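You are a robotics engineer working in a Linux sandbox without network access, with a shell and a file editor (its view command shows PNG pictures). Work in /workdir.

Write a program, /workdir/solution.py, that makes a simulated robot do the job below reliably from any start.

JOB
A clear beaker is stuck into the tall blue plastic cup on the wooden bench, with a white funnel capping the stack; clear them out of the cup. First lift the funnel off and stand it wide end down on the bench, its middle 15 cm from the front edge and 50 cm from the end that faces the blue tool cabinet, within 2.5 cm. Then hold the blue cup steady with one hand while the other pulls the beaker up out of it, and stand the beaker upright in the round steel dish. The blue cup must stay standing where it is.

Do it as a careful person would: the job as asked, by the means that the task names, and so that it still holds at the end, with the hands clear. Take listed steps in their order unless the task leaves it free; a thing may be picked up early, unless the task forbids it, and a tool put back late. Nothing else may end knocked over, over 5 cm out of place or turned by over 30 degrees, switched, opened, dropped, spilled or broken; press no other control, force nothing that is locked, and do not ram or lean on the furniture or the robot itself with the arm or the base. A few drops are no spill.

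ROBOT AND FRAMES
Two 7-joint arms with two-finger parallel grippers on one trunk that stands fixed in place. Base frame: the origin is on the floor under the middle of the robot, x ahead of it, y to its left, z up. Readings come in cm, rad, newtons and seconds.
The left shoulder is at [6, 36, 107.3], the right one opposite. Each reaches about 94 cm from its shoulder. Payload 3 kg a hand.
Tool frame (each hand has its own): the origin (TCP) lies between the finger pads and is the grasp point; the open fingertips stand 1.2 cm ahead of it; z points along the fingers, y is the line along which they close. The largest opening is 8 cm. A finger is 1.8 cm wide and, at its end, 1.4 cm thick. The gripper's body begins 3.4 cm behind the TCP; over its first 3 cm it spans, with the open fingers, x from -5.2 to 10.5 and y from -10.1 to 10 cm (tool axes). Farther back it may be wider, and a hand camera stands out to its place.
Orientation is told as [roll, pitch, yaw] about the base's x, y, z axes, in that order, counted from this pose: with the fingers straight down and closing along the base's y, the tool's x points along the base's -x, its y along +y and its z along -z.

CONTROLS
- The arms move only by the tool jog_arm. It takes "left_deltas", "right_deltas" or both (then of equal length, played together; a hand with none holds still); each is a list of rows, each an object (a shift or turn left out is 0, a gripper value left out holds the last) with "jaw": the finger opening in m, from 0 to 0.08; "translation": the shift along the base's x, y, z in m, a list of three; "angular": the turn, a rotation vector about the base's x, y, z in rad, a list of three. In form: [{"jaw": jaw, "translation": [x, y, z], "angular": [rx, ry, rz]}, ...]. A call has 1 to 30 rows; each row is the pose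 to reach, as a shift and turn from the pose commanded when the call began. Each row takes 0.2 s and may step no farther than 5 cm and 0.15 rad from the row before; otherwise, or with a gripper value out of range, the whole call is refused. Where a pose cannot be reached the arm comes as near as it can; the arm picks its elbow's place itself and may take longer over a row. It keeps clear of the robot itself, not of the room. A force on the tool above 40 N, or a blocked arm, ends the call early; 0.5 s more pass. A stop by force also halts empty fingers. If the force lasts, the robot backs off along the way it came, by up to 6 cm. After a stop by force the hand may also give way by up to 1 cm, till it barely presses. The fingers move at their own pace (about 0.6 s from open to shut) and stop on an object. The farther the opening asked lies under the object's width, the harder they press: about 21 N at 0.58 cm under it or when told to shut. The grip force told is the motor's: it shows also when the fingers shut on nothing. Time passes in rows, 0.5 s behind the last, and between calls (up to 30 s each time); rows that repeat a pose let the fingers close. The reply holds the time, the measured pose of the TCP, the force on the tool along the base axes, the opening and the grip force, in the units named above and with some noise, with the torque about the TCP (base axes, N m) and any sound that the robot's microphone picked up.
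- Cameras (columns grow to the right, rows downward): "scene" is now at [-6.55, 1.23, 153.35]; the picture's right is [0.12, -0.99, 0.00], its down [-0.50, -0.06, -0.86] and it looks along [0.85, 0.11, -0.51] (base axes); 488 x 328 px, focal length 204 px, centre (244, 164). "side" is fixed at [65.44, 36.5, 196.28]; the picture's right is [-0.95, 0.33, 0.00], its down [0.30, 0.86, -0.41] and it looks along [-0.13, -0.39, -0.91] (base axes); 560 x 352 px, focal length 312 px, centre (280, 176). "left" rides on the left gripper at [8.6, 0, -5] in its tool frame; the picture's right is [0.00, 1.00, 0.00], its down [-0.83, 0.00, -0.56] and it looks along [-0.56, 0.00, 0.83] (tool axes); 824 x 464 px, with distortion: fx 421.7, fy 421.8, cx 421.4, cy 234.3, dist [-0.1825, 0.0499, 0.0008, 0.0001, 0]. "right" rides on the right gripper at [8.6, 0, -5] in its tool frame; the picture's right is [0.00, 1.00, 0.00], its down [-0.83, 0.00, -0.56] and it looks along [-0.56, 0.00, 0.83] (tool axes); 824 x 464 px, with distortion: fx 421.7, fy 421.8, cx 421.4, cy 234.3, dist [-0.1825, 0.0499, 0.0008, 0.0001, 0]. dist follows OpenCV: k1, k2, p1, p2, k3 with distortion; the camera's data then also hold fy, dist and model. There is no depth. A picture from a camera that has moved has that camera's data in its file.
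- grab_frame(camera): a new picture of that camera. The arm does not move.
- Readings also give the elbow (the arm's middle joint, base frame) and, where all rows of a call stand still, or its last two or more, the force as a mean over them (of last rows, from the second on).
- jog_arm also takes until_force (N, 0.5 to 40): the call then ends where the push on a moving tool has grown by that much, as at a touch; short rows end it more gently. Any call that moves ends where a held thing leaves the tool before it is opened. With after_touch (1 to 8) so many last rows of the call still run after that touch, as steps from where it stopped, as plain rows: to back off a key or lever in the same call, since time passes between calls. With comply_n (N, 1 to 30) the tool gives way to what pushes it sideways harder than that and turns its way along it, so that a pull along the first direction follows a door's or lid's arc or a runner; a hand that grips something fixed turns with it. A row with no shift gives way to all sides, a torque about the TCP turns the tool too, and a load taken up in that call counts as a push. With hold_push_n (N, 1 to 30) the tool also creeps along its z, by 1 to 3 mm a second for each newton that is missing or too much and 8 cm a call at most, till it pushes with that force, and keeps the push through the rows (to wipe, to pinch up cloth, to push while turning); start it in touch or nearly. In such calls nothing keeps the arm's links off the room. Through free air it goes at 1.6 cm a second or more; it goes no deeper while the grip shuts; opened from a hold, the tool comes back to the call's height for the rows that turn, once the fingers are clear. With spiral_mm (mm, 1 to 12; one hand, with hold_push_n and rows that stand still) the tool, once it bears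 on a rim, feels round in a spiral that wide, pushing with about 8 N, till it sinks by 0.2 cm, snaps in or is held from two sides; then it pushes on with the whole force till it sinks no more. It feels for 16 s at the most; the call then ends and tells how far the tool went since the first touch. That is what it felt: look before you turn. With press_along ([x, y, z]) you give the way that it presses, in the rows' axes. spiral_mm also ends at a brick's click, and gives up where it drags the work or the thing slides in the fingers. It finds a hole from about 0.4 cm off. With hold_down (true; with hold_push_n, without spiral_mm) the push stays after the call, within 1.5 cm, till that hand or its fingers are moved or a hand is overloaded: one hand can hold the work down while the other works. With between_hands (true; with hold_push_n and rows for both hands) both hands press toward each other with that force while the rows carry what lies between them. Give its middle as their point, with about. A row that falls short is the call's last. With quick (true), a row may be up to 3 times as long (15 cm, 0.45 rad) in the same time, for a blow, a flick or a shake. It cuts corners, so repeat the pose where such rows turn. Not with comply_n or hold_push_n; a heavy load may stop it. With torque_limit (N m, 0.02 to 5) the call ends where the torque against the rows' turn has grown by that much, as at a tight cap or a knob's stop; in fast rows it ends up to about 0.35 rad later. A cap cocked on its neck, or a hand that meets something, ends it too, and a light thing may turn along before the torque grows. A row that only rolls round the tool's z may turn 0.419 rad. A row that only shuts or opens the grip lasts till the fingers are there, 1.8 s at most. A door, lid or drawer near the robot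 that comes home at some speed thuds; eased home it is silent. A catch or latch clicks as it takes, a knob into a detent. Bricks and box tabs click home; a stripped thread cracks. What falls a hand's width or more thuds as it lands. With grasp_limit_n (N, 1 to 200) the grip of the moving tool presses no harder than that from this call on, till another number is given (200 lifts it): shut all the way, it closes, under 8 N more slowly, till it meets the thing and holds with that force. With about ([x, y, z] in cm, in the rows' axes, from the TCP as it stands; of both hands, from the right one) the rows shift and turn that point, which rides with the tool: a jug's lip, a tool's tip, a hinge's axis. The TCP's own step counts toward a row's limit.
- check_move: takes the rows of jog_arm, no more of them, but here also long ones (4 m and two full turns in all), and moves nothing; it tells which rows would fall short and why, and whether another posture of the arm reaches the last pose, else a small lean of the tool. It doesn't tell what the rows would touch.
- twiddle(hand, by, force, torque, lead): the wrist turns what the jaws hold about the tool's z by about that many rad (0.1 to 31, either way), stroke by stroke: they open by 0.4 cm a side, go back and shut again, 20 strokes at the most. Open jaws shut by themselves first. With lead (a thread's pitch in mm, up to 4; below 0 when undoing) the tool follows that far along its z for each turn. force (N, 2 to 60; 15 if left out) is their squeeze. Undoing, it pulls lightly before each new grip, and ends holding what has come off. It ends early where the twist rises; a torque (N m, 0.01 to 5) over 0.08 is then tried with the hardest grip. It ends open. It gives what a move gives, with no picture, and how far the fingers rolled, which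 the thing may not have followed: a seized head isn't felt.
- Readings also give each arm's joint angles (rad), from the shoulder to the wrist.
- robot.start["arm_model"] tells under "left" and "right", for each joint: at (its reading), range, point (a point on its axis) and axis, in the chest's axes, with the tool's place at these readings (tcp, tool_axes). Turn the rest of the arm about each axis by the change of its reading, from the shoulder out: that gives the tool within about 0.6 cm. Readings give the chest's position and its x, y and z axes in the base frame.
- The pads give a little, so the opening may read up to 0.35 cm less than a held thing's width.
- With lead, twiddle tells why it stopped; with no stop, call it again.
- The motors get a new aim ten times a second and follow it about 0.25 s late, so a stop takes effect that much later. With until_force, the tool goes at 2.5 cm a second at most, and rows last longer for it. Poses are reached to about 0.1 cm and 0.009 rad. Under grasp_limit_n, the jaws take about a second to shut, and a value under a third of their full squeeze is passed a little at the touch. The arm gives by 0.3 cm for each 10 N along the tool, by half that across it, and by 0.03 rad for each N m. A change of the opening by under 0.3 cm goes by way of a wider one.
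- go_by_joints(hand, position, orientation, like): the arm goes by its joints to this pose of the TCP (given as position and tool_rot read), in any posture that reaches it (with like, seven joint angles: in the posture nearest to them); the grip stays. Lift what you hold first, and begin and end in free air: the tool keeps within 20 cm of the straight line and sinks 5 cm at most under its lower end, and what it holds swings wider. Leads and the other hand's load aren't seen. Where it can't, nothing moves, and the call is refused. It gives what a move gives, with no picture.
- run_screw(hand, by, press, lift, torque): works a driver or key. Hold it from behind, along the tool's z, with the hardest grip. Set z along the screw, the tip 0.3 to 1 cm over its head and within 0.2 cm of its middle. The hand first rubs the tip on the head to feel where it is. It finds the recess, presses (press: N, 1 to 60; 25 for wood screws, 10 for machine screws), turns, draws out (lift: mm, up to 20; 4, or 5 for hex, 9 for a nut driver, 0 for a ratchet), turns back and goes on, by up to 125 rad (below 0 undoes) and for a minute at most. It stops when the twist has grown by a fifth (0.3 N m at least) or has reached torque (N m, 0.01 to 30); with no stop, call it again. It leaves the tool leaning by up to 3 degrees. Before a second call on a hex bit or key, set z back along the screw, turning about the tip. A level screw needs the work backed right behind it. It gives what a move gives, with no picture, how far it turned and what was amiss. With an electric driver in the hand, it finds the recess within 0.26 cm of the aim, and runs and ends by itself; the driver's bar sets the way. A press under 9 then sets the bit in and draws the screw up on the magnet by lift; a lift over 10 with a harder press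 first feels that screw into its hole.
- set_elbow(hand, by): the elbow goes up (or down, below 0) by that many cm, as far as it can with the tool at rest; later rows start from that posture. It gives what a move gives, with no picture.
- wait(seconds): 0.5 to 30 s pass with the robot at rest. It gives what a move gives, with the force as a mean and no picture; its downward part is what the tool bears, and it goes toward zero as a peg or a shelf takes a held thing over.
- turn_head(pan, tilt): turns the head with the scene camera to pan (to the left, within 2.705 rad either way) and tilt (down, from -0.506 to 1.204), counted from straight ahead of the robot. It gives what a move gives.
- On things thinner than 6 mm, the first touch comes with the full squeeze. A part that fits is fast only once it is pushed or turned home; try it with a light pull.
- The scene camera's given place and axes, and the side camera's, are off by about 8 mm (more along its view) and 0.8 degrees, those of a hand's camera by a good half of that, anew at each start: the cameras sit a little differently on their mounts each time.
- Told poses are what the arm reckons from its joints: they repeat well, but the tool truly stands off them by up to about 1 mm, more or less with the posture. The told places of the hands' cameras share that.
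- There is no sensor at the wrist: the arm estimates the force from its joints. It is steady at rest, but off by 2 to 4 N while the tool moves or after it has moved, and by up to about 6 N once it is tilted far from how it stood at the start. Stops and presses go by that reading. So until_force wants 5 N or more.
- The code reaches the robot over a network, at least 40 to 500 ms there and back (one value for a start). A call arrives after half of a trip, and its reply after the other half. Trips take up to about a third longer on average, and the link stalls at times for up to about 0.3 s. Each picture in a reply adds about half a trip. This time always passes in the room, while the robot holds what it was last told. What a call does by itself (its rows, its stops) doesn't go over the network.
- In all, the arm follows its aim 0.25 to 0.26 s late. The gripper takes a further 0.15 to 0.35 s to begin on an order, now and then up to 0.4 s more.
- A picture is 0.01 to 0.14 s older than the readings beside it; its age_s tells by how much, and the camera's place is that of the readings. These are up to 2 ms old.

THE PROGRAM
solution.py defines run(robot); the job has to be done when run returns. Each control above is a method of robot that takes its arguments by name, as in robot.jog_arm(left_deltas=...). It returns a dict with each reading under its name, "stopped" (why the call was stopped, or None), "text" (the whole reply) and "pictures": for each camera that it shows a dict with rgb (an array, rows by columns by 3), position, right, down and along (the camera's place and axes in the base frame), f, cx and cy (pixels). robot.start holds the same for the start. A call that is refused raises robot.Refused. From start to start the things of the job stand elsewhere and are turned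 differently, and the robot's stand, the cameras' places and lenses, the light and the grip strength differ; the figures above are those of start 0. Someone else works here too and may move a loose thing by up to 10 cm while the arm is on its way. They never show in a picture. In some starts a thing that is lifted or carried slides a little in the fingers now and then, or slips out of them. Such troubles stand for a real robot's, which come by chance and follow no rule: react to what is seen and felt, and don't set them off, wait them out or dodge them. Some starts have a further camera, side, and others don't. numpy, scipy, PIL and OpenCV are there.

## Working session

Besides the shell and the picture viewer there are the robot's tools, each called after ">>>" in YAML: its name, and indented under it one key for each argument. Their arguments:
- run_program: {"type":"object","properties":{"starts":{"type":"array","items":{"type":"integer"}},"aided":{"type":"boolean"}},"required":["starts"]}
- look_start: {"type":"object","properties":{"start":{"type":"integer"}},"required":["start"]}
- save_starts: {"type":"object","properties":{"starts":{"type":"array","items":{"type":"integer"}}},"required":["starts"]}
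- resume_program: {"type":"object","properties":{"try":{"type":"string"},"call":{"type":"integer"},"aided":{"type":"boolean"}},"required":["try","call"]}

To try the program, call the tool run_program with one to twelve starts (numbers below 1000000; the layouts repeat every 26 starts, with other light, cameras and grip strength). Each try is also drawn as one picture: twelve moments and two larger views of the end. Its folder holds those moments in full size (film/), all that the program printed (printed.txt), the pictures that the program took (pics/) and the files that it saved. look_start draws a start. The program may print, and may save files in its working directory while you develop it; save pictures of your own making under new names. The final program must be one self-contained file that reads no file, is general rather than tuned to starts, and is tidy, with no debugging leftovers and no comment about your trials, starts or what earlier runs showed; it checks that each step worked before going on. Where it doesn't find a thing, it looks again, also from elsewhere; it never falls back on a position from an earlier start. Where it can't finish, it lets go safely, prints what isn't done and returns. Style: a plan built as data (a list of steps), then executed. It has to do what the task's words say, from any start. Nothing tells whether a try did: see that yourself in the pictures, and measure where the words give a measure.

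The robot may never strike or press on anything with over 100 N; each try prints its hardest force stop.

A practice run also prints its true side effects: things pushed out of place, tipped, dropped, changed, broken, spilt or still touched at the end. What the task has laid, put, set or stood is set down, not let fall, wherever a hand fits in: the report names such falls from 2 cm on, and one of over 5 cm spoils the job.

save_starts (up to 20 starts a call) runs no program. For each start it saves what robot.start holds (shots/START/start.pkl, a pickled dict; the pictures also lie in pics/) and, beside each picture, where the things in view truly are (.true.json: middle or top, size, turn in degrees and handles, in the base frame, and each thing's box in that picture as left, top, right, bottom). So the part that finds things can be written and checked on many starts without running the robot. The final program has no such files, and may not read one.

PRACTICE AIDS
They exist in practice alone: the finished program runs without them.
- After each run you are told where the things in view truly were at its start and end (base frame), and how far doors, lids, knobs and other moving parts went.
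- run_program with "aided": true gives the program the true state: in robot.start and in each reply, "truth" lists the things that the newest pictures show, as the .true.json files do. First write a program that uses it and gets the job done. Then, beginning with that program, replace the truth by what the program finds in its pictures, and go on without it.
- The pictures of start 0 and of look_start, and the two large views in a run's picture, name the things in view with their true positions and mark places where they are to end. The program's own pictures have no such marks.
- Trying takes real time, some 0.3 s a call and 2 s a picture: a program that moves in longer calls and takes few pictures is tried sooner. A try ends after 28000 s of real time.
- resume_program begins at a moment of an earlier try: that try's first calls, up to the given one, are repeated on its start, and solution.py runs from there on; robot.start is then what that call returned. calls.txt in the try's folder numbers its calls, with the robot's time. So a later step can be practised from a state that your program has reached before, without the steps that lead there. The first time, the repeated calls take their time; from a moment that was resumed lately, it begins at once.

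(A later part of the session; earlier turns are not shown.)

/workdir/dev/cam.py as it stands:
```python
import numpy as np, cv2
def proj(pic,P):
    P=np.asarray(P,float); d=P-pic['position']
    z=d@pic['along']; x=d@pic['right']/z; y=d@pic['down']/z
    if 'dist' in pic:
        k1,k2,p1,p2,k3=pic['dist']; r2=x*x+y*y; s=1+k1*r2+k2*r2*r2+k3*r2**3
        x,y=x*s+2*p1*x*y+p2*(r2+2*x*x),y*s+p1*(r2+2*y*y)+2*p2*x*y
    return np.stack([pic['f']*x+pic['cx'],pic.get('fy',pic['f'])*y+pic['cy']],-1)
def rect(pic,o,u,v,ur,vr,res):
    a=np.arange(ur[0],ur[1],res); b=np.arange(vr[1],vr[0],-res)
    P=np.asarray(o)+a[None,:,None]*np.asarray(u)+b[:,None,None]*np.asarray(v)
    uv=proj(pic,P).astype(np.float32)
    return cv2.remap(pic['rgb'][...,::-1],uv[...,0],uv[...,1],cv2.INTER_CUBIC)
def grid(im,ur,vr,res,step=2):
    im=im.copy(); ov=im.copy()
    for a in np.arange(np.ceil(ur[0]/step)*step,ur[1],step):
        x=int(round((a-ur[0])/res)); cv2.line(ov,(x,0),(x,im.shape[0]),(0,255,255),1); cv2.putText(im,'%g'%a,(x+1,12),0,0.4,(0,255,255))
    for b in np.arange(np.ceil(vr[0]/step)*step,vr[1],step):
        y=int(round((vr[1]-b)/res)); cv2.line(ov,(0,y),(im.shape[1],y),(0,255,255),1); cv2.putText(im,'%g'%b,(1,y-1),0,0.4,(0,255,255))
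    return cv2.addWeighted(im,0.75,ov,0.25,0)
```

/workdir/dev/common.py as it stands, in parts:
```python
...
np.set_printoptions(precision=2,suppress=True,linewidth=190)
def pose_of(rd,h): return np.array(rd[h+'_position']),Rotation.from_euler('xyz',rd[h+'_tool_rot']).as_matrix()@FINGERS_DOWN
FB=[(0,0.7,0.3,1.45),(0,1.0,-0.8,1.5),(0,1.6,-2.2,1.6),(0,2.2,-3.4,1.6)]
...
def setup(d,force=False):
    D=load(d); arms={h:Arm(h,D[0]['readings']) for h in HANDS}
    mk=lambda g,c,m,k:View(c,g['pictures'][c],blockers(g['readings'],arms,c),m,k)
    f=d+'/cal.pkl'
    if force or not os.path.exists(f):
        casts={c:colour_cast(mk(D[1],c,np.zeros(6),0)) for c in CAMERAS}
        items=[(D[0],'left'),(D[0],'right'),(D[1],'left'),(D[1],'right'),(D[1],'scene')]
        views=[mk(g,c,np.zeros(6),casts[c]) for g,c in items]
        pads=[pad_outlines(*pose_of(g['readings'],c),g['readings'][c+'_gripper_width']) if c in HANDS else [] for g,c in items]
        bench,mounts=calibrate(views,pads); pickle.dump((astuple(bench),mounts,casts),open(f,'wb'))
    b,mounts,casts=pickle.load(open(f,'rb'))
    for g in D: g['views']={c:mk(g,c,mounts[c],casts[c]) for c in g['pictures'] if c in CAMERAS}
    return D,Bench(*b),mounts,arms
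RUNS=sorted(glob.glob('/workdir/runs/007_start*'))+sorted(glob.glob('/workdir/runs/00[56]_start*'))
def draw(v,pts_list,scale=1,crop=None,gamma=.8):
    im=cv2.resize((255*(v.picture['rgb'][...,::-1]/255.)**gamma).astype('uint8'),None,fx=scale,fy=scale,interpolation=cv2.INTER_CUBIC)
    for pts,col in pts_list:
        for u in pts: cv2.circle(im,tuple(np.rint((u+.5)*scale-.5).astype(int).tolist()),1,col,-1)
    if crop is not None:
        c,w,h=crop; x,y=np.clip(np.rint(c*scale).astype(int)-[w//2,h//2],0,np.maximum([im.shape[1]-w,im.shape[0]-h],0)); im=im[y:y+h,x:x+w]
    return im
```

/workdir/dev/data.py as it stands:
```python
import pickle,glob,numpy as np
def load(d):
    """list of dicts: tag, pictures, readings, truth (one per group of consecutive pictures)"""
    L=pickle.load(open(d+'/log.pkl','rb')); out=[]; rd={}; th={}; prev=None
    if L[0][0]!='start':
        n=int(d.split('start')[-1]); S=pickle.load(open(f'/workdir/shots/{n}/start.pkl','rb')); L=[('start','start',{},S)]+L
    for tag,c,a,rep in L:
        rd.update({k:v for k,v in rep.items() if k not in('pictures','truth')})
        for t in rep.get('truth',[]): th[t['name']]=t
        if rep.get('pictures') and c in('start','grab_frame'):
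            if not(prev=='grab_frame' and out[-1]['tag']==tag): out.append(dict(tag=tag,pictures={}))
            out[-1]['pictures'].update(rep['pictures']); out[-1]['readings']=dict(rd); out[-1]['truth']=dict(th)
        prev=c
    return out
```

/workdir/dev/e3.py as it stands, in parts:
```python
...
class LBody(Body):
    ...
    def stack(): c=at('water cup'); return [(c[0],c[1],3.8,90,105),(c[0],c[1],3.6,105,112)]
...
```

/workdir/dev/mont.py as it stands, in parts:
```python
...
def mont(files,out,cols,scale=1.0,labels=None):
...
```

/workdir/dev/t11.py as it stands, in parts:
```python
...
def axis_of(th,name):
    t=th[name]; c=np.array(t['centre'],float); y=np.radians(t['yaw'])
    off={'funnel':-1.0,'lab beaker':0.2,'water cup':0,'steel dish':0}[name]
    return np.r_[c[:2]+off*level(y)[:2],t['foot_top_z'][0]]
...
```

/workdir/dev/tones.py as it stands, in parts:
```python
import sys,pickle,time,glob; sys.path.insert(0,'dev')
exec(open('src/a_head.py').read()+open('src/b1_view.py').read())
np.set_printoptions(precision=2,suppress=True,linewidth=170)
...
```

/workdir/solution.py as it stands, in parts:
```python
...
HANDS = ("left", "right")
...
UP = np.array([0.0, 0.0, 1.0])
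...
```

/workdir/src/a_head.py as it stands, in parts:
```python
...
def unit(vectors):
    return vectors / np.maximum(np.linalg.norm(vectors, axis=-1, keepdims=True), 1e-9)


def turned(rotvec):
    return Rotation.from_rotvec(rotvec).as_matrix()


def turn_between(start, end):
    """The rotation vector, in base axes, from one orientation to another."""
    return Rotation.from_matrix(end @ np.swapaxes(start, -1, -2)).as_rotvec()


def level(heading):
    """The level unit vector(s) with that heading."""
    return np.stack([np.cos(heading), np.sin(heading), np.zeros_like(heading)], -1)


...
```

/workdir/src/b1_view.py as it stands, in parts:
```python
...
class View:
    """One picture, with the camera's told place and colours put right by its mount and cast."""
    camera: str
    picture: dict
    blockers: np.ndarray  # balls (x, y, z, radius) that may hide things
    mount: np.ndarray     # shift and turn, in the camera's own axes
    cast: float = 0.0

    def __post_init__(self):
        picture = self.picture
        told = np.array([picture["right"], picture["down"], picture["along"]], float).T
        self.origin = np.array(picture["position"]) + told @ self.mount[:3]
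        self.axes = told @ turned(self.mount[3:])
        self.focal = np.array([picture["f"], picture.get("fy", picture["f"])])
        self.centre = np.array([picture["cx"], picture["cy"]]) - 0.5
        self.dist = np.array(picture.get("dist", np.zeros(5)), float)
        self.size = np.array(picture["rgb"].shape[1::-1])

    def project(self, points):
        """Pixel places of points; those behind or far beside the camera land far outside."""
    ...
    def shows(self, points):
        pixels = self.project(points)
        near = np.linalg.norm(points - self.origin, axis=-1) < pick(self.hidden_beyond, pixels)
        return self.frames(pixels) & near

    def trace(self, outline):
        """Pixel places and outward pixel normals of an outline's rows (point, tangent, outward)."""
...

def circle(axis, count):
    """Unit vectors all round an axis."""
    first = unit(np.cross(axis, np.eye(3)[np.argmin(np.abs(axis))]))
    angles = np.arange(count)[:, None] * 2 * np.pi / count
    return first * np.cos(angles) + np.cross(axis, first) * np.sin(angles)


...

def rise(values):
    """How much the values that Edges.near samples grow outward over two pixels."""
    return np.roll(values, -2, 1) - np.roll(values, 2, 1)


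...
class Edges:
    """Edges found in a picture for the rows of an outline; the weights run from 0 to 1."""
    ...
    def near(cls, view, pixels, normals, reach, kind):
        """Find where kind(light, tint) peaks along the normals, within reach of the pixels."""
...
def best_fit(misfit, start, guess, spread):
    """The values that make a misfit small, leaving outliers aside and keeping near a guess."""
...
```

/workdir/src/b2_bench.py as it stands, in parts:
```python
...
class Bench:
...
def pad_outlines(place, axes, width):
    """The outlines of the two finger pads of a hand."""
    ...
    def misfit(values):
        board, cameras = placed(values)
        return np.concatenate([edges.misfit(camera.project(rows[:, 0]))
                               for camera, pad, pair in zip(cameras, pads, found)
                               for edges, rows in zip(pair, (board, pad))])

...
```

View /workdir/dev/m1.png

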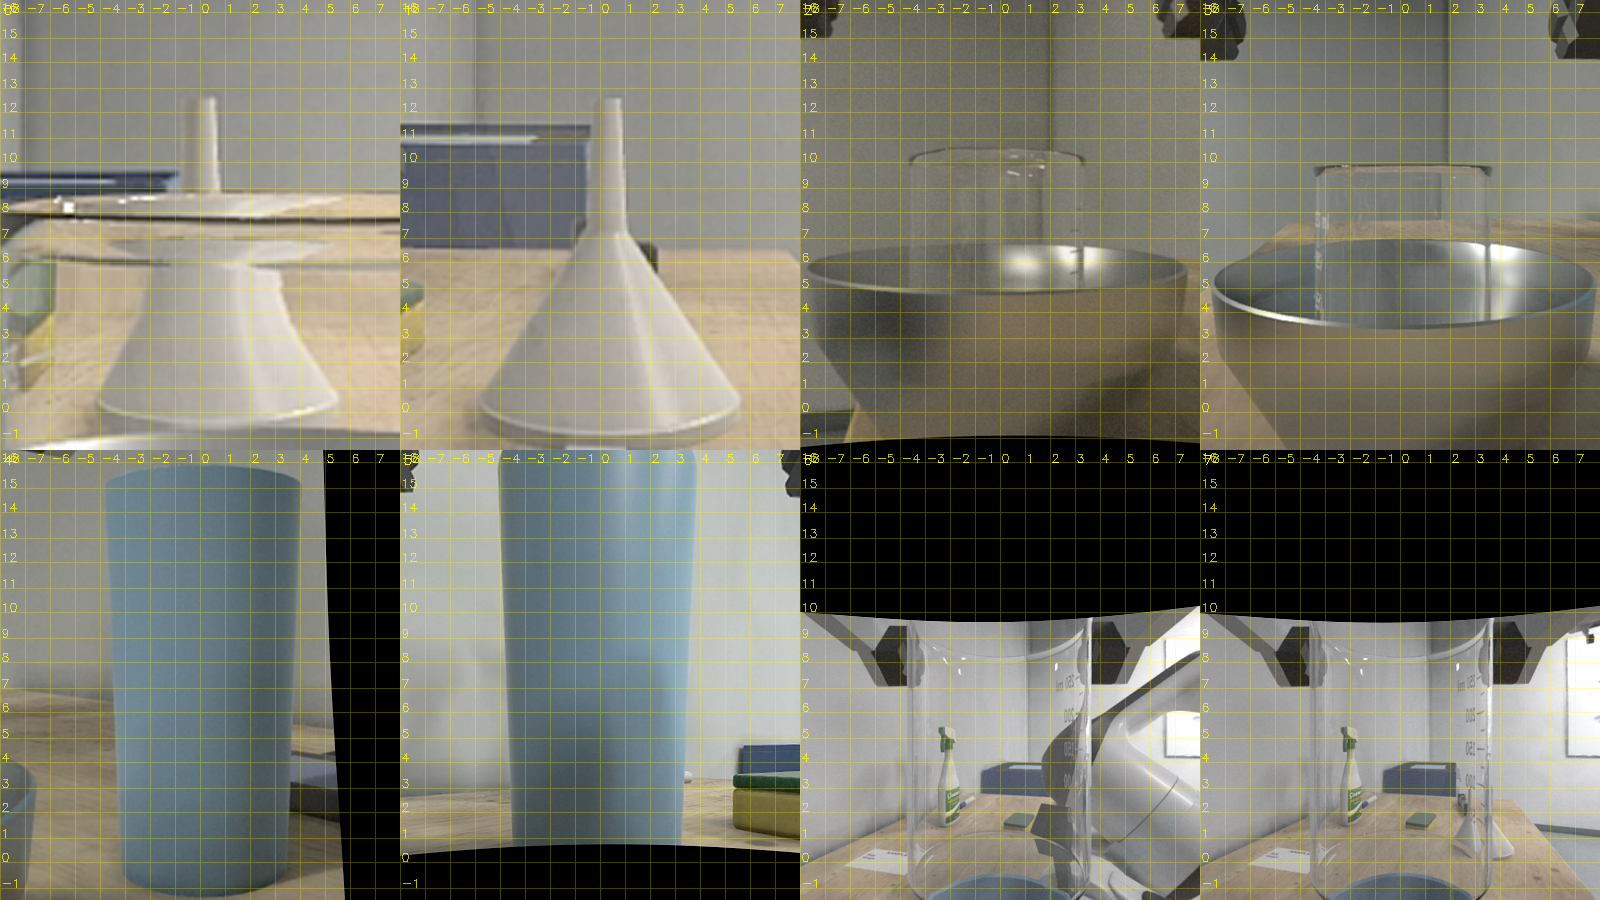

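```bash
cd /workdir; cat > src/b3_things.py <<'E'


# ---------------------------------------------------------------- finding the things

def blue(warmth):
    return np.clip(-1.5 * warmth - 0.3, 0, 1)


def colourless(warmth):
    return np.clip(1.6 - 2 * np.abs(warmth), 0, 1)


@dataclass(frozen=True)
class Shape:
    """A thing that is round about its axis."""
    name: str
    profile: tuple  # (radius, height) from the foot upward
    colour: object  # how well a warmth suits the thing, from 0 to 1
    edge: object    # what its outline looks like, going outward

    def outline(self, foot, eye, axis=UP):
        """The rows (point, tangent, outward) of the silhouette that an eye sees."""
        corners = np.array(self.profile, float)
        runs = unit(np.diff(corners, axis=0))
        faces = np.vstack([[0, -1], runs[:, ::-1] * [1, -1], [0, 1]])
        rise_ = (eye - foot) @ axis
        toward = eye - foot - rise_ * axis
        distance, toward = np.linalg.norm(toward), unit(toward)
        aside = np.cross(axis, toward)
        points, tangents = [], []
        for index, (radius, height) in enumerate(corners):
            spokes = circle(axis, round(2 * np.pi * radius / 0.5))
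            below, above = (face @ [spokes @ toward * distance - radius, np.full(len(spokes), rise_ - height)]
                            for face in faces[index:index + 2])
            if faces[index + 1, 1] > faces[index, 1]:
                spokes = spokes[(below > 0) != (above > 0)]
                points += list(foot + radius * spokes + height * axis)
                tangents += list(np.cross(axis, spokes))
        for start, end, run, (out, up) in zip(corners, corners[1:], runs, faces[1:]):
            for radius, height in np.linspace(start, end, round(np.linalg.norm(end - start) / 0.5) + 2)[1:-1]:
                cosine = (radius - up / out * (rise_ - height)) / distance
                for sine in np.sqrt(1 - cosine ** 2) * np.array([-1, 1]) if abs(cosine) < 1 else []:
                    spoke = cosine * toward + sine * aside
                    points.append(foot + radius * spoke + height * axis)
                    tangents.append(run[0] * spoke + run[1] * axis)
        points, tangents = np.array(points), np.array(tangents)
        outwards = unit(np.cross(tangents, points - eye))
        middles = foot + np.clip((points - foot) @ axis, *np.array([[0.9, 0.1], [0.1, 0.9]]) @ corners[[0, -1], 1])[:, None] * axis
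        outwards *= np.sign((outwards * (points - middles)).sum(1, keepdims=True))
        return np.stack([points, tangents, outwards], 1)


CUP = Shape("cup", ((3.2, 0.1), (3.87, 15.0)), blue, growing_warmer)
FUNNEL = Shape("funnel", ((5.75, 0.0), (5.75, 0.3), (0.9, 7.2), (0.7, 12.5)), colourless, growing_warmer)
DISH = Shape("dish", ((6.95, 5.85), (6.95, 6.0)), colourless, growing_warmer)


def fit_outline(shape, views, foot, spread=(2.0, 2.0, 0.01), reaches=(1.2, 0.5, 0.25)):
    """Move a standing thing onto its edges. Give its foot, and which share of its outline agrees."""
    guess, spread = foot, np.array(spread)
    for reach in reaches:
        found = []
        for view in views:
            rows = shape.outline(foot, view.origin)
            rows = rows[view.shows(rows[:, 0])]
            scale = view.focal[0] / np.linalg.norm(foot + shape.profile[-1][1] / 2 * UP - view.origin)
            edges = Edges.near(view, *view.trace(rows), max(round(reach * scale), 2), shape.edge)
            found.append((view, rows[:, 0] - foot, edges, max(1.0, 0.06 * scale)))
        foot = best_fit(lambda foot: np.concatenate([edges.misfit(view.project(points + foot)) / slack
                                                     for view, points, edges, slack in found]), foot, guess, spread)
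    agreed = [(np.abs(edges.misfit(view.project(points + foot))) < 1.2 * slack * edges.weights) & (edges.weights > 0.4)
              for view, points, edges, slack in found]
    fit_outline.debug = found, agreed
    agreed = np.concatenate(agreed)
    return foot, agreed.sum() / max(len(agreed), 40)
E
cat > dev/t12.py <<'E'
exec(open('/workdir/dev/common.py').read())
from t11 import axis_of
jobs={'cup pre':(CUP,'water cup',('cup pre',)),'cup look0':(CUP,'water cup',('cup look0',)),'cup watch':(CUP,'water cup',('watch',)),'funnel back':(FUNNEL,'funnel',('funnel back',)),'funnel watch2':(FUNNEL,'funnel',('watch2',)),'funnel look':(FUNNEL,'funnel',('funnel look',)),'dish watch':(DISH,'steel dish',('watch',)),'dish first':(DISH,'steel dish',('dish first',)),'dish look':(DISH,'steel dish',('dish look',))}
jobs={k:v for k,v in jobs.items() if len(sys.argv)<2 or any(a in k for a in sys.argv[1:])}
out={k:[] for k in jobs}; prof={k:[] for k in jobs}; ims={k:[] for k in jobs}
for d in RUNS:
    D,b,m,arms=setup(d,'force' in sys.argv)
    for k,(shape,name,tags) in jobs.items():
        for g in D:
            if g['tag'] in tags:
                true=axis_of(g['truth'],name); views=list(g['views'].values())
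                foot,sup=fit_outline(shape,views,true+[.4,-.4,0],spread=(2,2,.01 if true[2]<91 else .3))
                v=min(views,key=lambda v:np.linalg.norm(v.origin-true)); f=unit((true-v.origin)*[1,1,0]); e=foot-true
                out[k].append([e@f,e@np.cross(UP,f),e[2],sup])
                for (vv,pts,ed,sl),ag in zip(*fit_outline.debug):
                    if vv is v:
                        sc=v.focal[0]/np.linalg.norm(pts+foot-v.origin,axis=1)
                        prof[k]+=[(p[2],-r) for p,r,w in zip(pts,ed.misfit(v.project(pts+foot))/np.maximum(ed.weights,1e-3)/sc,ed.weights) if w>.5]
                        s=1 if np.median(sc)>14 else 3
                        ims[k].append((sup,d[-8:],draw(v,[(ed.pixels[ag],(0,255,0)),(v.project(pts+foot)[~ag],(0,0,255))],s,(v.project(foot+shape.profile[-1][1]/2*UP),400,400))))
show=[];lab=[]
for k in jobs:
    o=np.array(out[k]); P=np.array(prof[k]); print(k,len(o),'mean',o.mean(0),'sd',o.std(0),'max',np.abs(o).max(0),'min sup %.2f'%o[:,3].min())
    hs=np.unique(np.round(P[:,0],1)); print('    ',' '.join('%.1f:%.2f'%(h,np.median(P[np.round(P[:,0],1)==h,1])) for h in hs[::max(1,len(hs)//14)].tolist()+[hs[-1]]))
    for s,n,im in sorted(ims[k],key=lambda x:x[0])[:max(1,12//len(jobs))]: show.append(im); lab.append(f'{k} {n} {s:.2f}')
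mont(show,'/workdir/dev/m1.png',4,1,lab)
E
python - <<'E'
s=open('/workdir/dev/t12.py').read()
s=s.replace("if len(sys.argv)<2 or any","if len(set(sys.argv[1:])-{'force'})<1 or any")
open('/workdir/dev/t12.py','w').write(s)
E
python dev/t12.py force
```

```text
cup pre 23 mean [-0.13 -0.03  0.    0.88] sd [0.13 0.17 0.01 0.09] max [0.42 0.37 0.01 1.  ] min sup 0.73
     0.1:0.01 1.1:0.04 2.0:0.04 3.0:0.03 3.9:0.03 4.9:0.02 5.9:0.01 6.8:0.01 7.8:0.00 8.8:-0.00 9.7:-0.00 10.7:-0.01 11.6:-0.01 12.6:-0.02 13.6:-0.02 14.5:-0.03 15.0:0.03
cup look0 23 mean [-0.14 -0.03  0.    0.86] sd [0.13 0.18 0.01 0.07] max [0.48 0.4  0.01 1.  ] min sup 0.73
     0.1:0.00 1.1:0.04 2.0:0.03 3.0:0.03 3.9:0.03 4.9:0.02 5.9:0.01 6.8:0.01 7.8:0.01 8.8:0.00 9.7:-0.00 10.7:-0.01 11.6:-0.01 12.6:-0.02 13.6:-0.02 14.5:-0.03 15.0:0.00
cup watch 24 mean [-0.02 -0.03 -0.    0.84] sd [0.07 0.06 0.   0.04] max [0.24 0.14 0.01 0.92] min sup 0.77
     0.1:0.04 1.1:0.00 2.0:0.01 3.0:0.00 3.9:0.01 4.9:0.01 5.9:0.00 6.8:-0.01 7.8:-0.00 8.8:-0.00 9.7:-0.01 10.7:-0.01 11.6:-0.01 12.6:-0.00 13.6:-0.00 14.5:0.07 15.0:0.07
funnel back 24 mean [ 0.03 -0.01  0.    0.44] sd [0.11 0.12 0.   0.1 ] max [0.23 0.32 0.   0.67] min sup 0.25
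     0.0:0.01 0.3:0.09 1.1:0.19 1.8:0.08 2.6:0.04 3.4:0.02 4.1:0.00 4.9:-0.02 5.7:-0.03 6.4:-0.04 7.6:-0.06 8.5:-0.07 9.4:-0.08 10.3:-0.06 11.2:-0.09 12.1:-0.10 12.5:-0.09
funnel watch2 12 mean [ 0.06 -0.02  0.01  0.9 ] sd [0.06 0.06 0.   0.03] max [0.15 0.11 0.01 0.93] min sup 0.80
     0.0:-0.02 0.3:0.13 1.1:0.20 1.8:0.10 2.6:-0.01 3.4:-0.03 4.1:-0.04 4.9:-0.04 5.7:-0.04 6.4:-0.04 7.6:-0.03 8.5:-0.08 9.4:-0.08 10.3:-0.09 11.2:-0.11 12.1:-0.11 12.5:-0.15
funnel look 24 mean [-0.    0.04  0.36  0.45] sd [0.16 0.17 0.1  0.11] max [0.36 0.39 0.53 0.66] min sup 0.21
     0.0:-0.00 0.3:0.01 1.1:0.14 1.8:0.09 2.6:0.01 3.4:-0.01 4.1:-0.02 4.9:-0.06 5.7:-0.06 6.4:-0.09 7.6:-0.04 8.5:-0.03 9.4:-0.01 10.3:-0.02 11.2:-0.02 12.1:0.04 12.5:-0.03
dish watch 24 mean [0.08 0.01 0.   0.94] sd [0.09 0.06 0.   0.07] max [0.33 0.16 0.01 1.  ] min sup 0.75
     5.8:-0.00 6.0:0.00 6.0:0.00
dish first 11 mean [ 0.11 -0.04  0.    0.89] sd [0.15 0.11 0.   0.11] max [0.37 0.26 0.01 1.  ] min sup 0.61
     5.8:-0.08 6.0:0.04 6.0:0.04
dish look 21 mean [ 0.01 -0.    0.01  0.75] sd [0.11 0.06 0.01 0.08] max [0.28 0.13 0.02 0.86] min sup 0.58
     6.0:0.02 6.0:0.02
numpy/_core/fromnumeric.py:3860: RuntimeWarning: Mean of empty slice.
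  return _methods._mean(a, axis=axis, dtype=dtype,
numpy/_core/_methods.py:144: RuntimeWarning: invalid value encountered in scalar divide
  ret = ret.dtype.type(ret / rcount)
```

View /workdir/dev/m1.png

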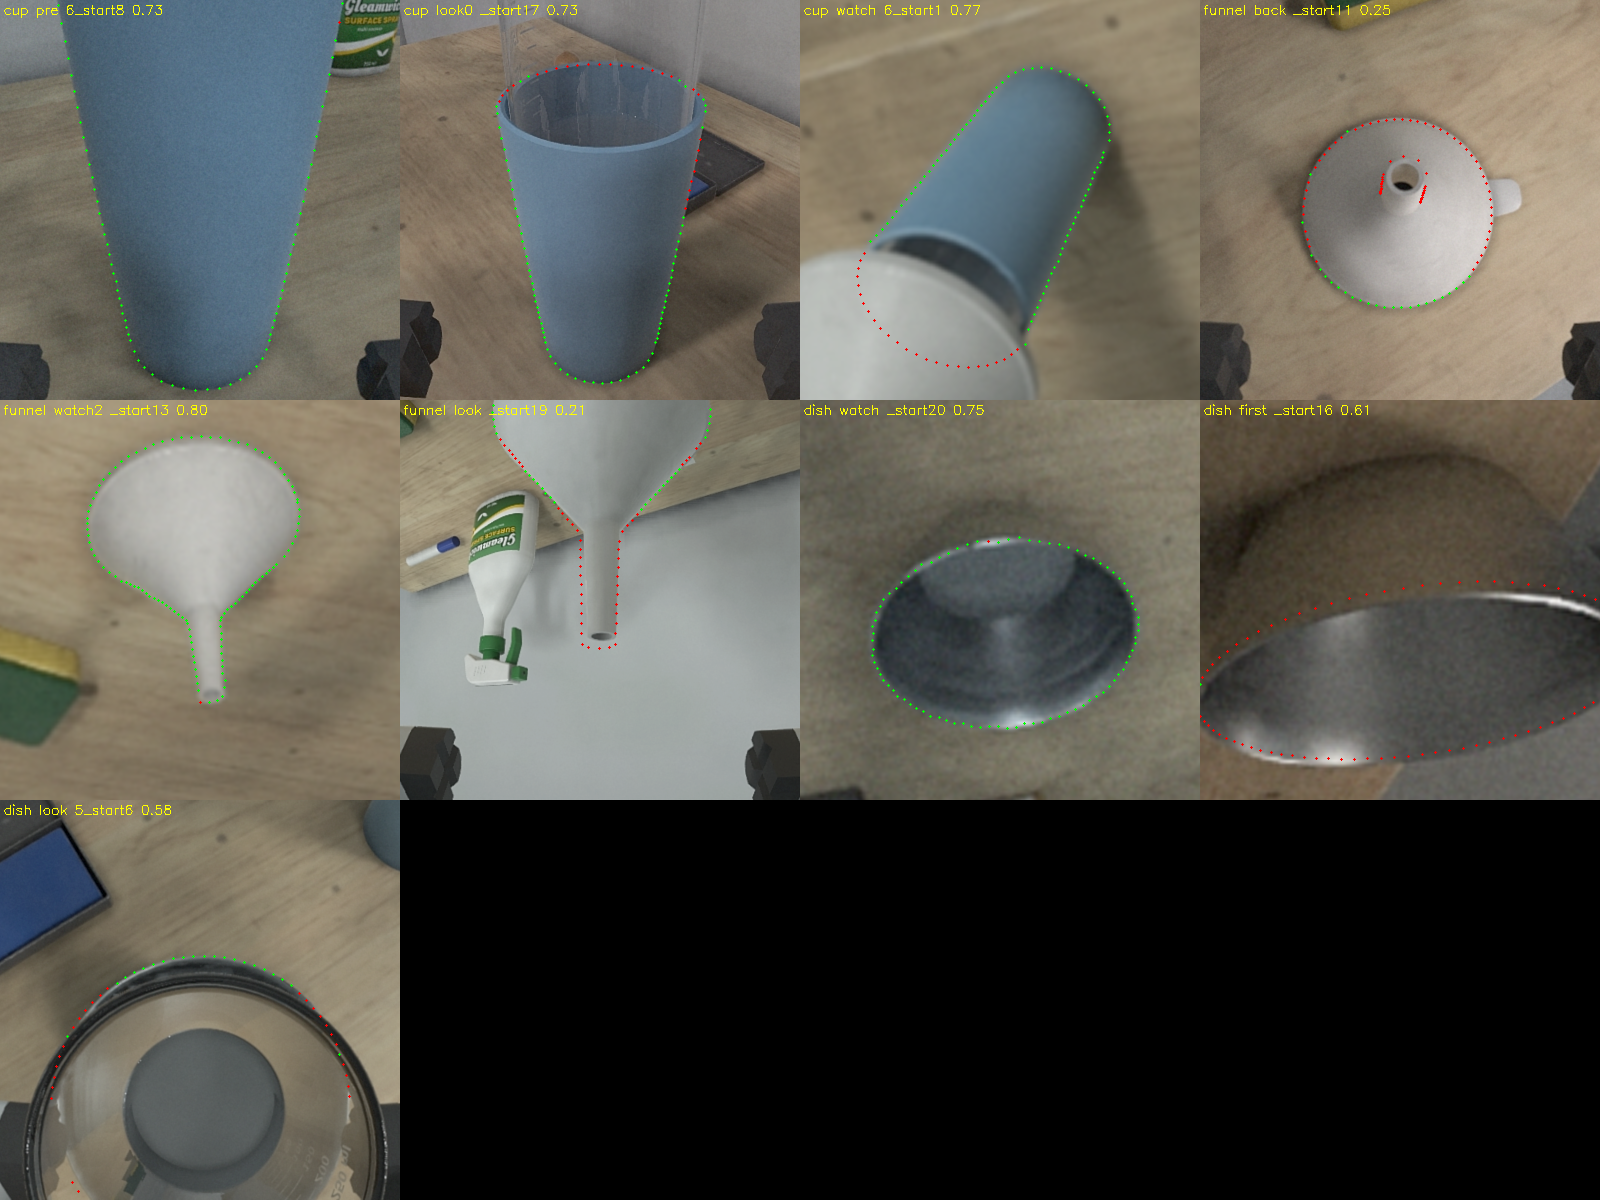

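```bash
cd /workdir; cat > dev/t13.py <<'E'
exec(open('/workdir/dev/common.py').read())
from t11 import axis_of
np.set_printoptions(precision=2,suppress=True,linewidth=190)
for d in RUNS[:12]+RUNS[14:15]:
    D,b,m,arms=setup(d); 
    for g in D:
        if g['tag']=='cup pre':
            h,v=list(g['views'].items())[0]; true=axis_of(g['truth'],'water cup'); foot,sup=fit_outline(CUP,[v],true); p,R=pose_of(g['readings'],h)
            T=lambda g:(lambda p,R:np.r_[R.T@(g['pictures'][h]['position']-p),np.degrees(turn_between(np.array([[0,-.827,-.562],[1,0,0],[0,-.562,.827]]),R.T@np.array([g['pictures'][h][k] for k in('right','down','along')]).T))])(*pose_of(g['readings'],h))
            pad=pad_outlines(p,R,8.0).reshape(-1,3,3); px,n=v.trace(pad); e=Edges.near(v,px,n,6,growing_lighter)
            mm=best_fit(lambda x:e.misfit(replace(v,mount=np.r_[x,v.mount[3:]]).project(pad[:,0])),v.mount[:3],v.mount[:3],np.ones(3))
            print(d[-7:],h[0],'err tool',(foot-true)@R,'T0',T(D[0])[:3],'T1',T(D[1])[:3],'T',T(g),'pad shift',mm-v.mount[:3])
E
python dev/t13.py
```

```text
start11 r err tool [ 0.01  0.3  -0.18] T0 [ 8.53 -0.08 -5.02] T1 [ 8.58 -0.1  -5.01] T [ 8.61  0.13 -5.09 -0.05 -0.18 -0.05] pad shift [-0.17 -0.07 -0.03]
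start13 r err tool [ 0.    0.31 -0.22] T0 [ 8.6  -0.16 -5.02] T1 [ 8.66 -0.15 -5.  ] T [ 8.59  0.1  -5.18 -0.06 -0.01 -0.03] pad shift [-0.07 -0.17 -0.12]
start14 r err tool [ 0.01  0.16 -0.11] T0 [ 8.47  0.01 -5.  ] T1 [ 8.44 -0.02 -5.01] T [ 8.63  0.17 -5.07 -0.02 -0.03  0.04] pad shift [-0.1   0.06  0.05]
start15 r err tool [-0.    0.15 -0.17] T0 [ 8.73 -0.03 -5.01] T1 [ 8.74  0.02 -5.03] T [ 8.61  0.02 -5.11 -0.02  0.1   0.08] pad shift [-0.04 -0.13 -0.02]
start16 l err tool [ 0.01 -0.07 -0.19] T0 [ 8.42  0.02 -4.76] T1 [ 8.46  0.01 -4.75] T [ 8.42  0.02 -4.78  0.1  -0.16 -0.05] pad shift [-0.   -0.06  0.01]
start17 r err tool [-0.    0.21 -0.08] T0 [ 8.44 -0.01 -5.02] T1 [ 8.46 -0.03 -4.96] T [ 8.58  0.15 -4.99 -0.14 -0.05  0.07] pad shift [-0.13  0.07 -0.  ]
start18 r err tool [-0.01  0.27 -0.41] T0 [ 8.53 -0.1  -5.03] T1 [ 8.58 -0.18 -4.99] T [ 8.61  0.08 -5.15  0.01 -0.13 -0.06] pad shift [-0.11 -0.1  -0.  ]
start19 r err tool [-0.01  0.06 -0.31] T0 [ 8.7  -0.08 -4.99] T1 [ 8.74 -0.1  -5.  ] T [ 8.73 -0.02 -5.1   0.06 -0.15 -0.09] pad shift [-0.08 -0.07  0.1 ]
start20 r err tool [ 0.01 -0.06 -0.04] T0 [ 8.57  0.11 -4.99] T1 [ 8.5   0.09 -4.99] T [ 8.58  0.03 -4.91 -0.15 -0.09  0.08] pad shift [ 0.07  0.05 -0.04]
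start22 r err tool [-0.   -0.3  -0.14] T0 [ 9.13  0.1  -4.73] T1 [ 9.1   0.17 -4.8 ] T [ 8.99 -0.17 -4.74  0.1   0.02  0.03] pad shift [ 0.03 -0.11 -0.08]
start24 l err tool [0.   0.1  0.03] T0 [ 8.62 -0.05 -5.05] T1 [ 8.57 -0.02 -5.02] T [ 8.63  0.01 -5.01  0.02  0.01  0.02] pad shift [-0.07  0.05 -0.01]
_start6 l err tool [-0.01  0.1   0.06] T0 [ 8.6   0.   -5.08] T1 [ 8.59 -0.05 -5.05] T [ 8.6   0.04 -5.03  0.06 -0.04  0.05] pad shift [-0.06  0.03 -0.02]
```

```bash
cd /workdir; python - <<'E'
s=open('src/b1_view.py').read()
s=s.replace('''    picture: dict
    blockers''','''    picture: dict
    told: tuple           # the camera's place and axes
    blockers''')
s=s.replace('''        picture = self.picture
        told = np.array([picture["right"], picture["down"], picture["along"]], float).T
        self.origin = np.array(picture["position"]) + told @ self.mount[:3]
        self.axes = told @ turned(self.mount[3:])
''','''        picture, (place, axes) = self.picture, self.told
        self.origin, self.axes = place + axes @ self.mount[:3], axes @ turned(self.mount[3:])
''')
s=s.replace('''def circle(axis, count):''','''def camera_pose(picture):
    return np.array(picture["position"], float), np.array([picture[way] for way in ("right", "down", "along")]).T


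def circle(axis, count):''')
s=s.replace('''def rise(values):''','''def any_change(light, tint):
    return np.hypot(rise(light) / 0.15, np.maximum(rise(tint), 0) / 0.25)


def rise(values):''')
open('src/b1_view.py','w').write(s)
s=open('dev/common.py').read()
s=s.replace("    mk=lambda g,c,m,k:View(c,g['pictures'][c],blockers","""    def told(g,c):
        if c not in HANDS: return camera_pose(g['pictures'][c])
        p0,R0=pose_of(D[0]['readings'],c); c0,A0=camera_pose(D[0]['pictures'][c]); p,R=pose_of(g['readings'],c)
        return p+R@R0.T@(c0-p0),R@R0.T@A0
    mk=lambda g,c,m,k:View(c,g['pictures'][c],told(g,c),blockers""")
open('dev/common.py','w').write(s)
s=open('src/b3_things.py').read()
s=s.replace("((3.2, 0.1), (3.87, 15.0))","((3.24, 0.15), (3.85, 15.0))").replace("((5.75, 0.0), (5.75, 0.3), (0.9, 7.2), (0.7, 12.5)), colourless, growing_warmer","((5.73, 0.0), (5.73, 0.6), (0.84, 7.2), (0.6, 12.5)), colourless, any_change")
open('src/b3_things.py','w').write(s)
E
python dev/t12.py force 2>&1 | grep -v "Warn\|ret"
```

```text
cup pre 23 mean [-0.07 -0.    0.    0.9 ] sd [0.05 0.04 0.01 0.1 ] max [0.21 0.11 0.02 1.  ] min sup 0.72
     0.2:-0.00 1.1:0.01 2.1:0.01 3.0:0.01 4.0:0.01 4.9:0.01 5.9:0.01 6.9:0.00 7.8:0.00 8.8:0.00 9.7:0.00 10.7:0.00 11.6:0.00 12.6:-0.00 13.6:-0.00 14.5:-0.00 15.0:0.02
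cup look0 23 mean [-0.09 -0.01  0.    0.89] sd [0.05 0.06 0.01 0.06] max [0.26 0.23 0.01 1.  ] min sup 0.77
     0.2:-0.00 1.1:0.01 2.1:0.01 3.0:0.02 4.0:0.01 4.9:0.01 5.9:0.01 6.9:0.01 7.8:0.00 8.8:0.00 9.7:0.00 10.7:-0.00 11.6:0.00 12.6:-0.00 13.6:-0.00 14.5:-0.01 15.0:0.02
cup watch 24 mean [-0.   -0.02 -0.    0.84] sd [0.08 0.07 0.   0.04] max [0.18 0.16 0.   0.92] min sup 0.77
     0.2:0.04 1.1:-0.02 2.1:-0.02 3.0:-0.02 4.0:-0.01 4.9:-0.01 5.9:-0.01 6.9:-0.01 7.8:-0.01 8.8:-0.00 9.7:-0.00 10.7:0.00 11.6:0.01 12.6:0.01 13.6:0.01 14.5:0.10 15.0:0.09
funnel back 24 mean [ 0.02 -0.02  0.    0.9 ] sd [0.06 0.07 0.   0.08] max [0.2  0.17 0.01 1.  ] min sup 0.70
     0.0:-0.01 0.6:0.02 1.4:0.01 2.2:-0.02 2.9:-0.02 3.7:-0.01 4.5:-0.00 5.3:-0.00 6.0:0.01 6.8:0.02 8.1:0.01 9.0:0.01 9.8:0.01 10.7:0.00 11.6:-0.01 12.5:-0.08 12.5:-0.08
funnel watch2 12 mean [ 0.13 -0.03  0.    0.85] sd [0.08 0.08 0.   0.04] max [0.23 0.19 0.01 0.91] min sup 0.76
     0.0:-0.15 0.6:0.02 1.4:-0.03 2.2:-0.04 2.9:-0.04 3.7:-0.05 4.5:-0.07 5.3:-0.07 6.0:-0.08 6.8:0.06 8.1:-0.04 9.0:-0.06 9.8:-0.05 10.7:-0.05 11.6:-0.05 12.5:-0.00 12.5:-0.00
funnel look 24 mean [0.04 0.01 0.21 0.7 ] sd [0.16 0.13 0.08 0.15] max [0.51 0.26 0.34 0.95] min sup 0.34
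     0.0:-0.00 0.6:0.00 1.4:0.05 2.2:-0.00 2.9:-0.01 3.7:-0.01 4.5:0.00 5.3:-0.01 6.0:-0.01 6.8:-0.03 8.1:-0.00 9.0:-0.01 9.8:-0.02 10.7:-0.02 11.6:0.01 12.5:-0.07 12.5:-0.07
dish watch 24 mean [0.08 0.01 0.   0.94] sd [0.1  0.06 0.   0.07] max [0.39 0.15 0.01 1.  ] min sup 0.74
     5.8:0.00 6.0:0.00 6.0:0.00
dish first 11 mean [ 0.21 -0.17  0.    0.88] sd [0.29 0.17 0.01 0.09] max [0.95 0.48 0.02 1.  ] min sup 0.73
     5.8:-0.09 6.0:0.05 6.0:0.05
dish look 21 mean [ 0.01 -0.    0.    0.76] sd [0.12 0.06 0.01 0.08] max [0.28 0.16 0.02 0.85] min sup 0.52
     6.0:0.01 6.0:0.01
```

View /workdir/dev/m1.png

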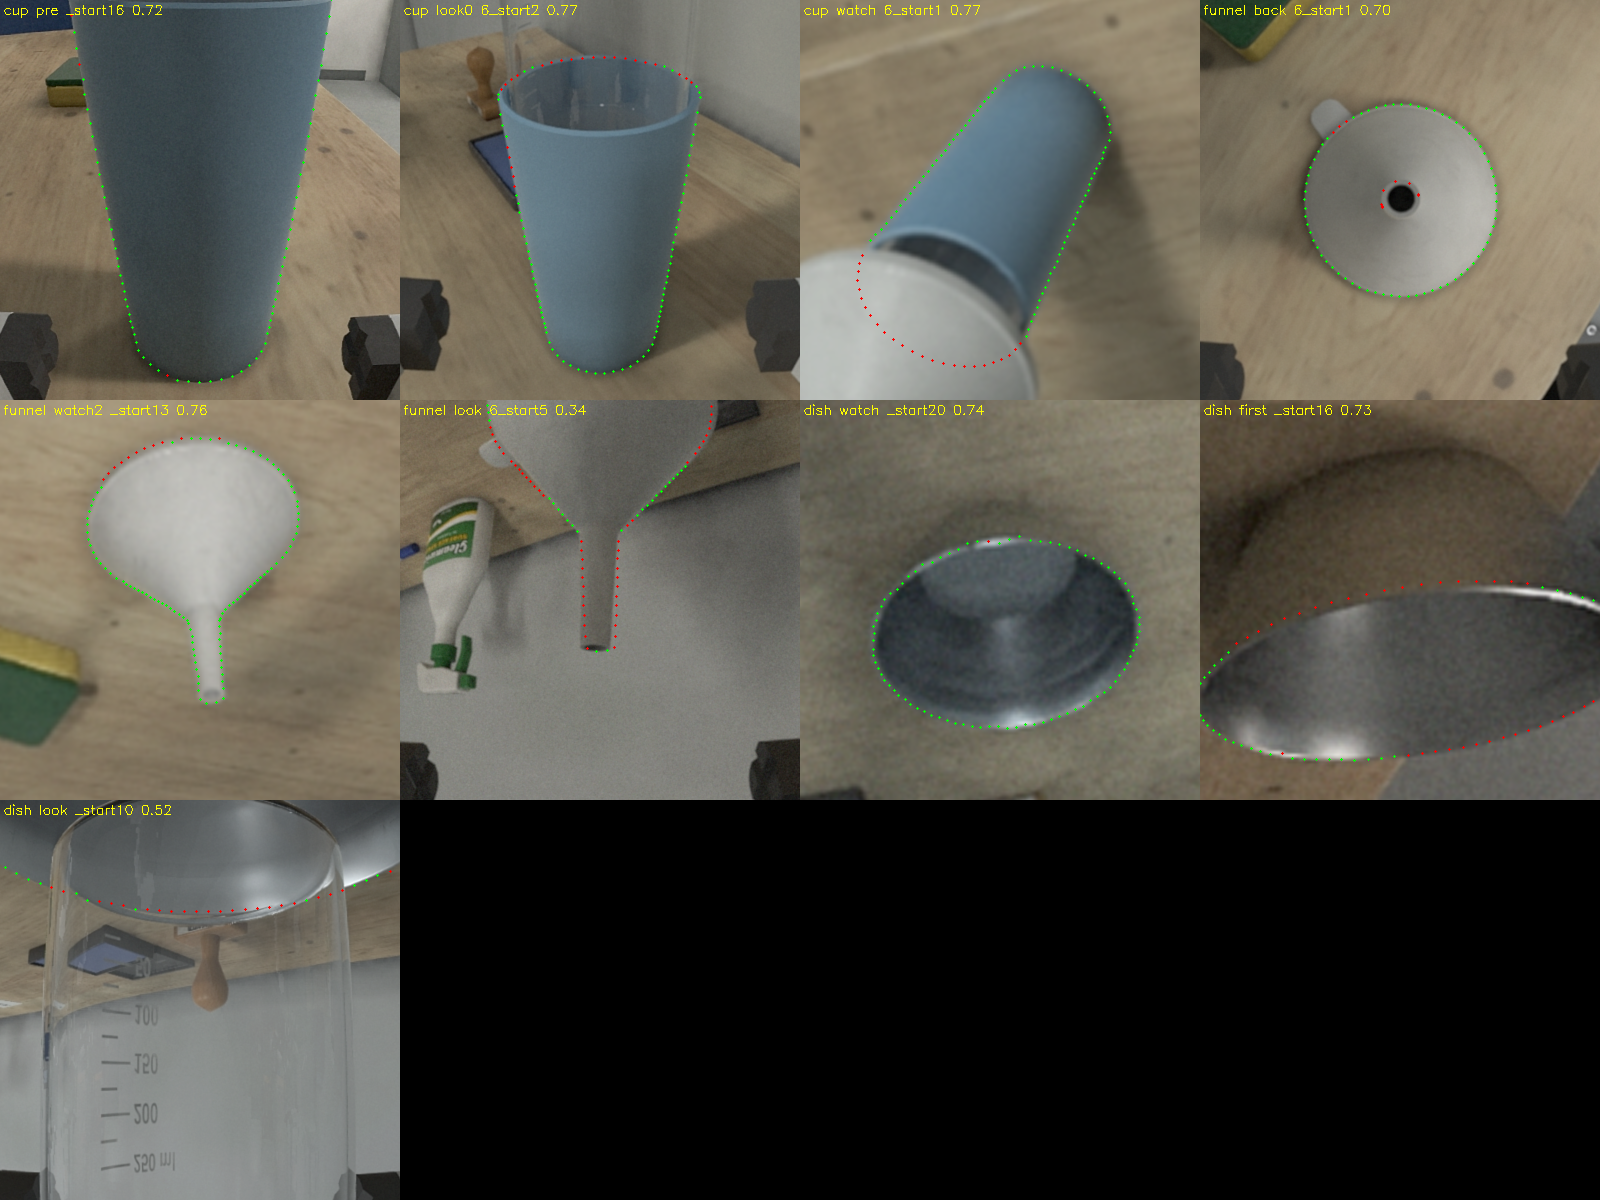

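```bash
cd /workdir; cat > dev/t14.py <<'E'
exec(open('/workdir/dev/common.py').read())
from t11 import axis_of
import re
tag=sys.argv[1]; ims=[];lab=[]
for d in RUNS[:int(sys.argv[2])+1]:
    D,b,m,arms=setup(d)
    for g in D:
        if g['tag']==tag:
            true=axis_of(g['truth'],'lab beaker'); v=min(g['views'].values(),key=lambda v:np.linalg.norm(v.origin-true))
            lip=true+9.5*UP+4.6*level(np.radians(g['truth']['lab beaker']['yaw']+180))
            s=1 if np.linalg.norm(v.origin-true)<35 else 4
            ims.append(draw(v,[(v.project(lip[None]),(0,0,255))],s,(v.project(true+7*UP),400,380))); lab.append(d[-7:])
mont(ims,'/workdir/dev/m1.png',4,1,lab)
E
python dev/t14.py "beaker look" 12; grep -h "beaker grip" runs/00[567]*/out.txt | awk '{print $3,$7}' | sort -n | tr '\n' ';' | sed 's/\(\.[0-9][0-9]\)[0-9]*/\1/g'
```

```text
6.83 -163.40;6.85 13.24;6.88 167.96;6.89 -131.39;6.92 139.38;6.92 140.54;6.95 157.65;6.96 22.11;6.98 -6.06;6.99 -155.07;7.02 -121.01;7.02 153.07;7.04 -59.27;7.07 -75.44;7.14 -105.20;7.2 101.53;7.31 94.44;7.33 91.02;7.35 -92.20;
```

View /workdir/dev/m1.png

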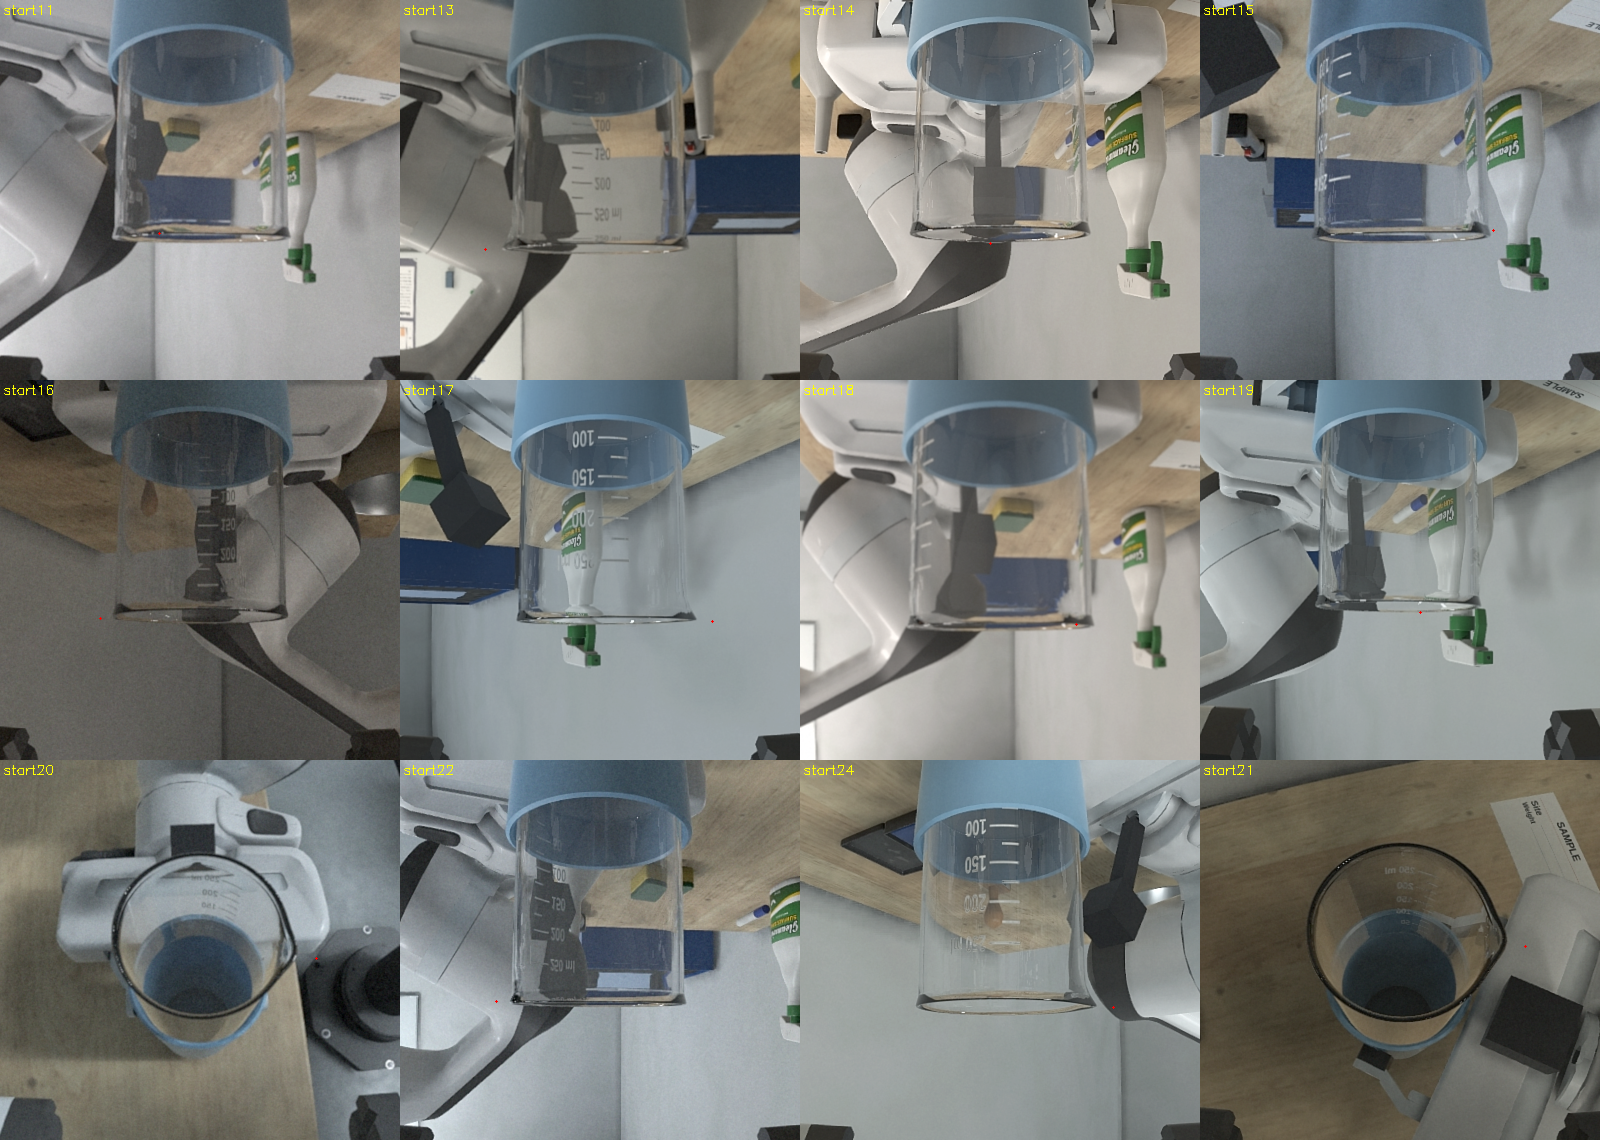

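```bash
cd /workdir; cat > dev/t15.py <<'E'
exec(open('/workdir/dev/common.py').read())
from t11 import axis_of
ims=[];lab=[]
for d in [RUNS[i] for i in(0,2,4,5,8,10)]:
    D,b,m,arms=setup(d)
    for g in D:
        if g['tag'] in('watch2','end'):
            true=axis_of(g['truth'],'lab beaker')
            for c,v in g['views'].items():
                lip=true+9.5*UP+5*level(np.radians(g['truth']['lab beaker']['yaw']+180)); s=int(np.clip(round(18*np.linalg.norm(v.origin-true)/v.focal[0]),2,7))
                ims.append(draw(v,[(v.project(lip[None]),(0,0,255))],s,(v.project(true+7*UP),270,230))); lab.append(d[-2:]+c)
mont(ims,'/workdir/dev/m1.png',6,1,lab)
E
python dev/t15.py
```

```text
(no output)
```

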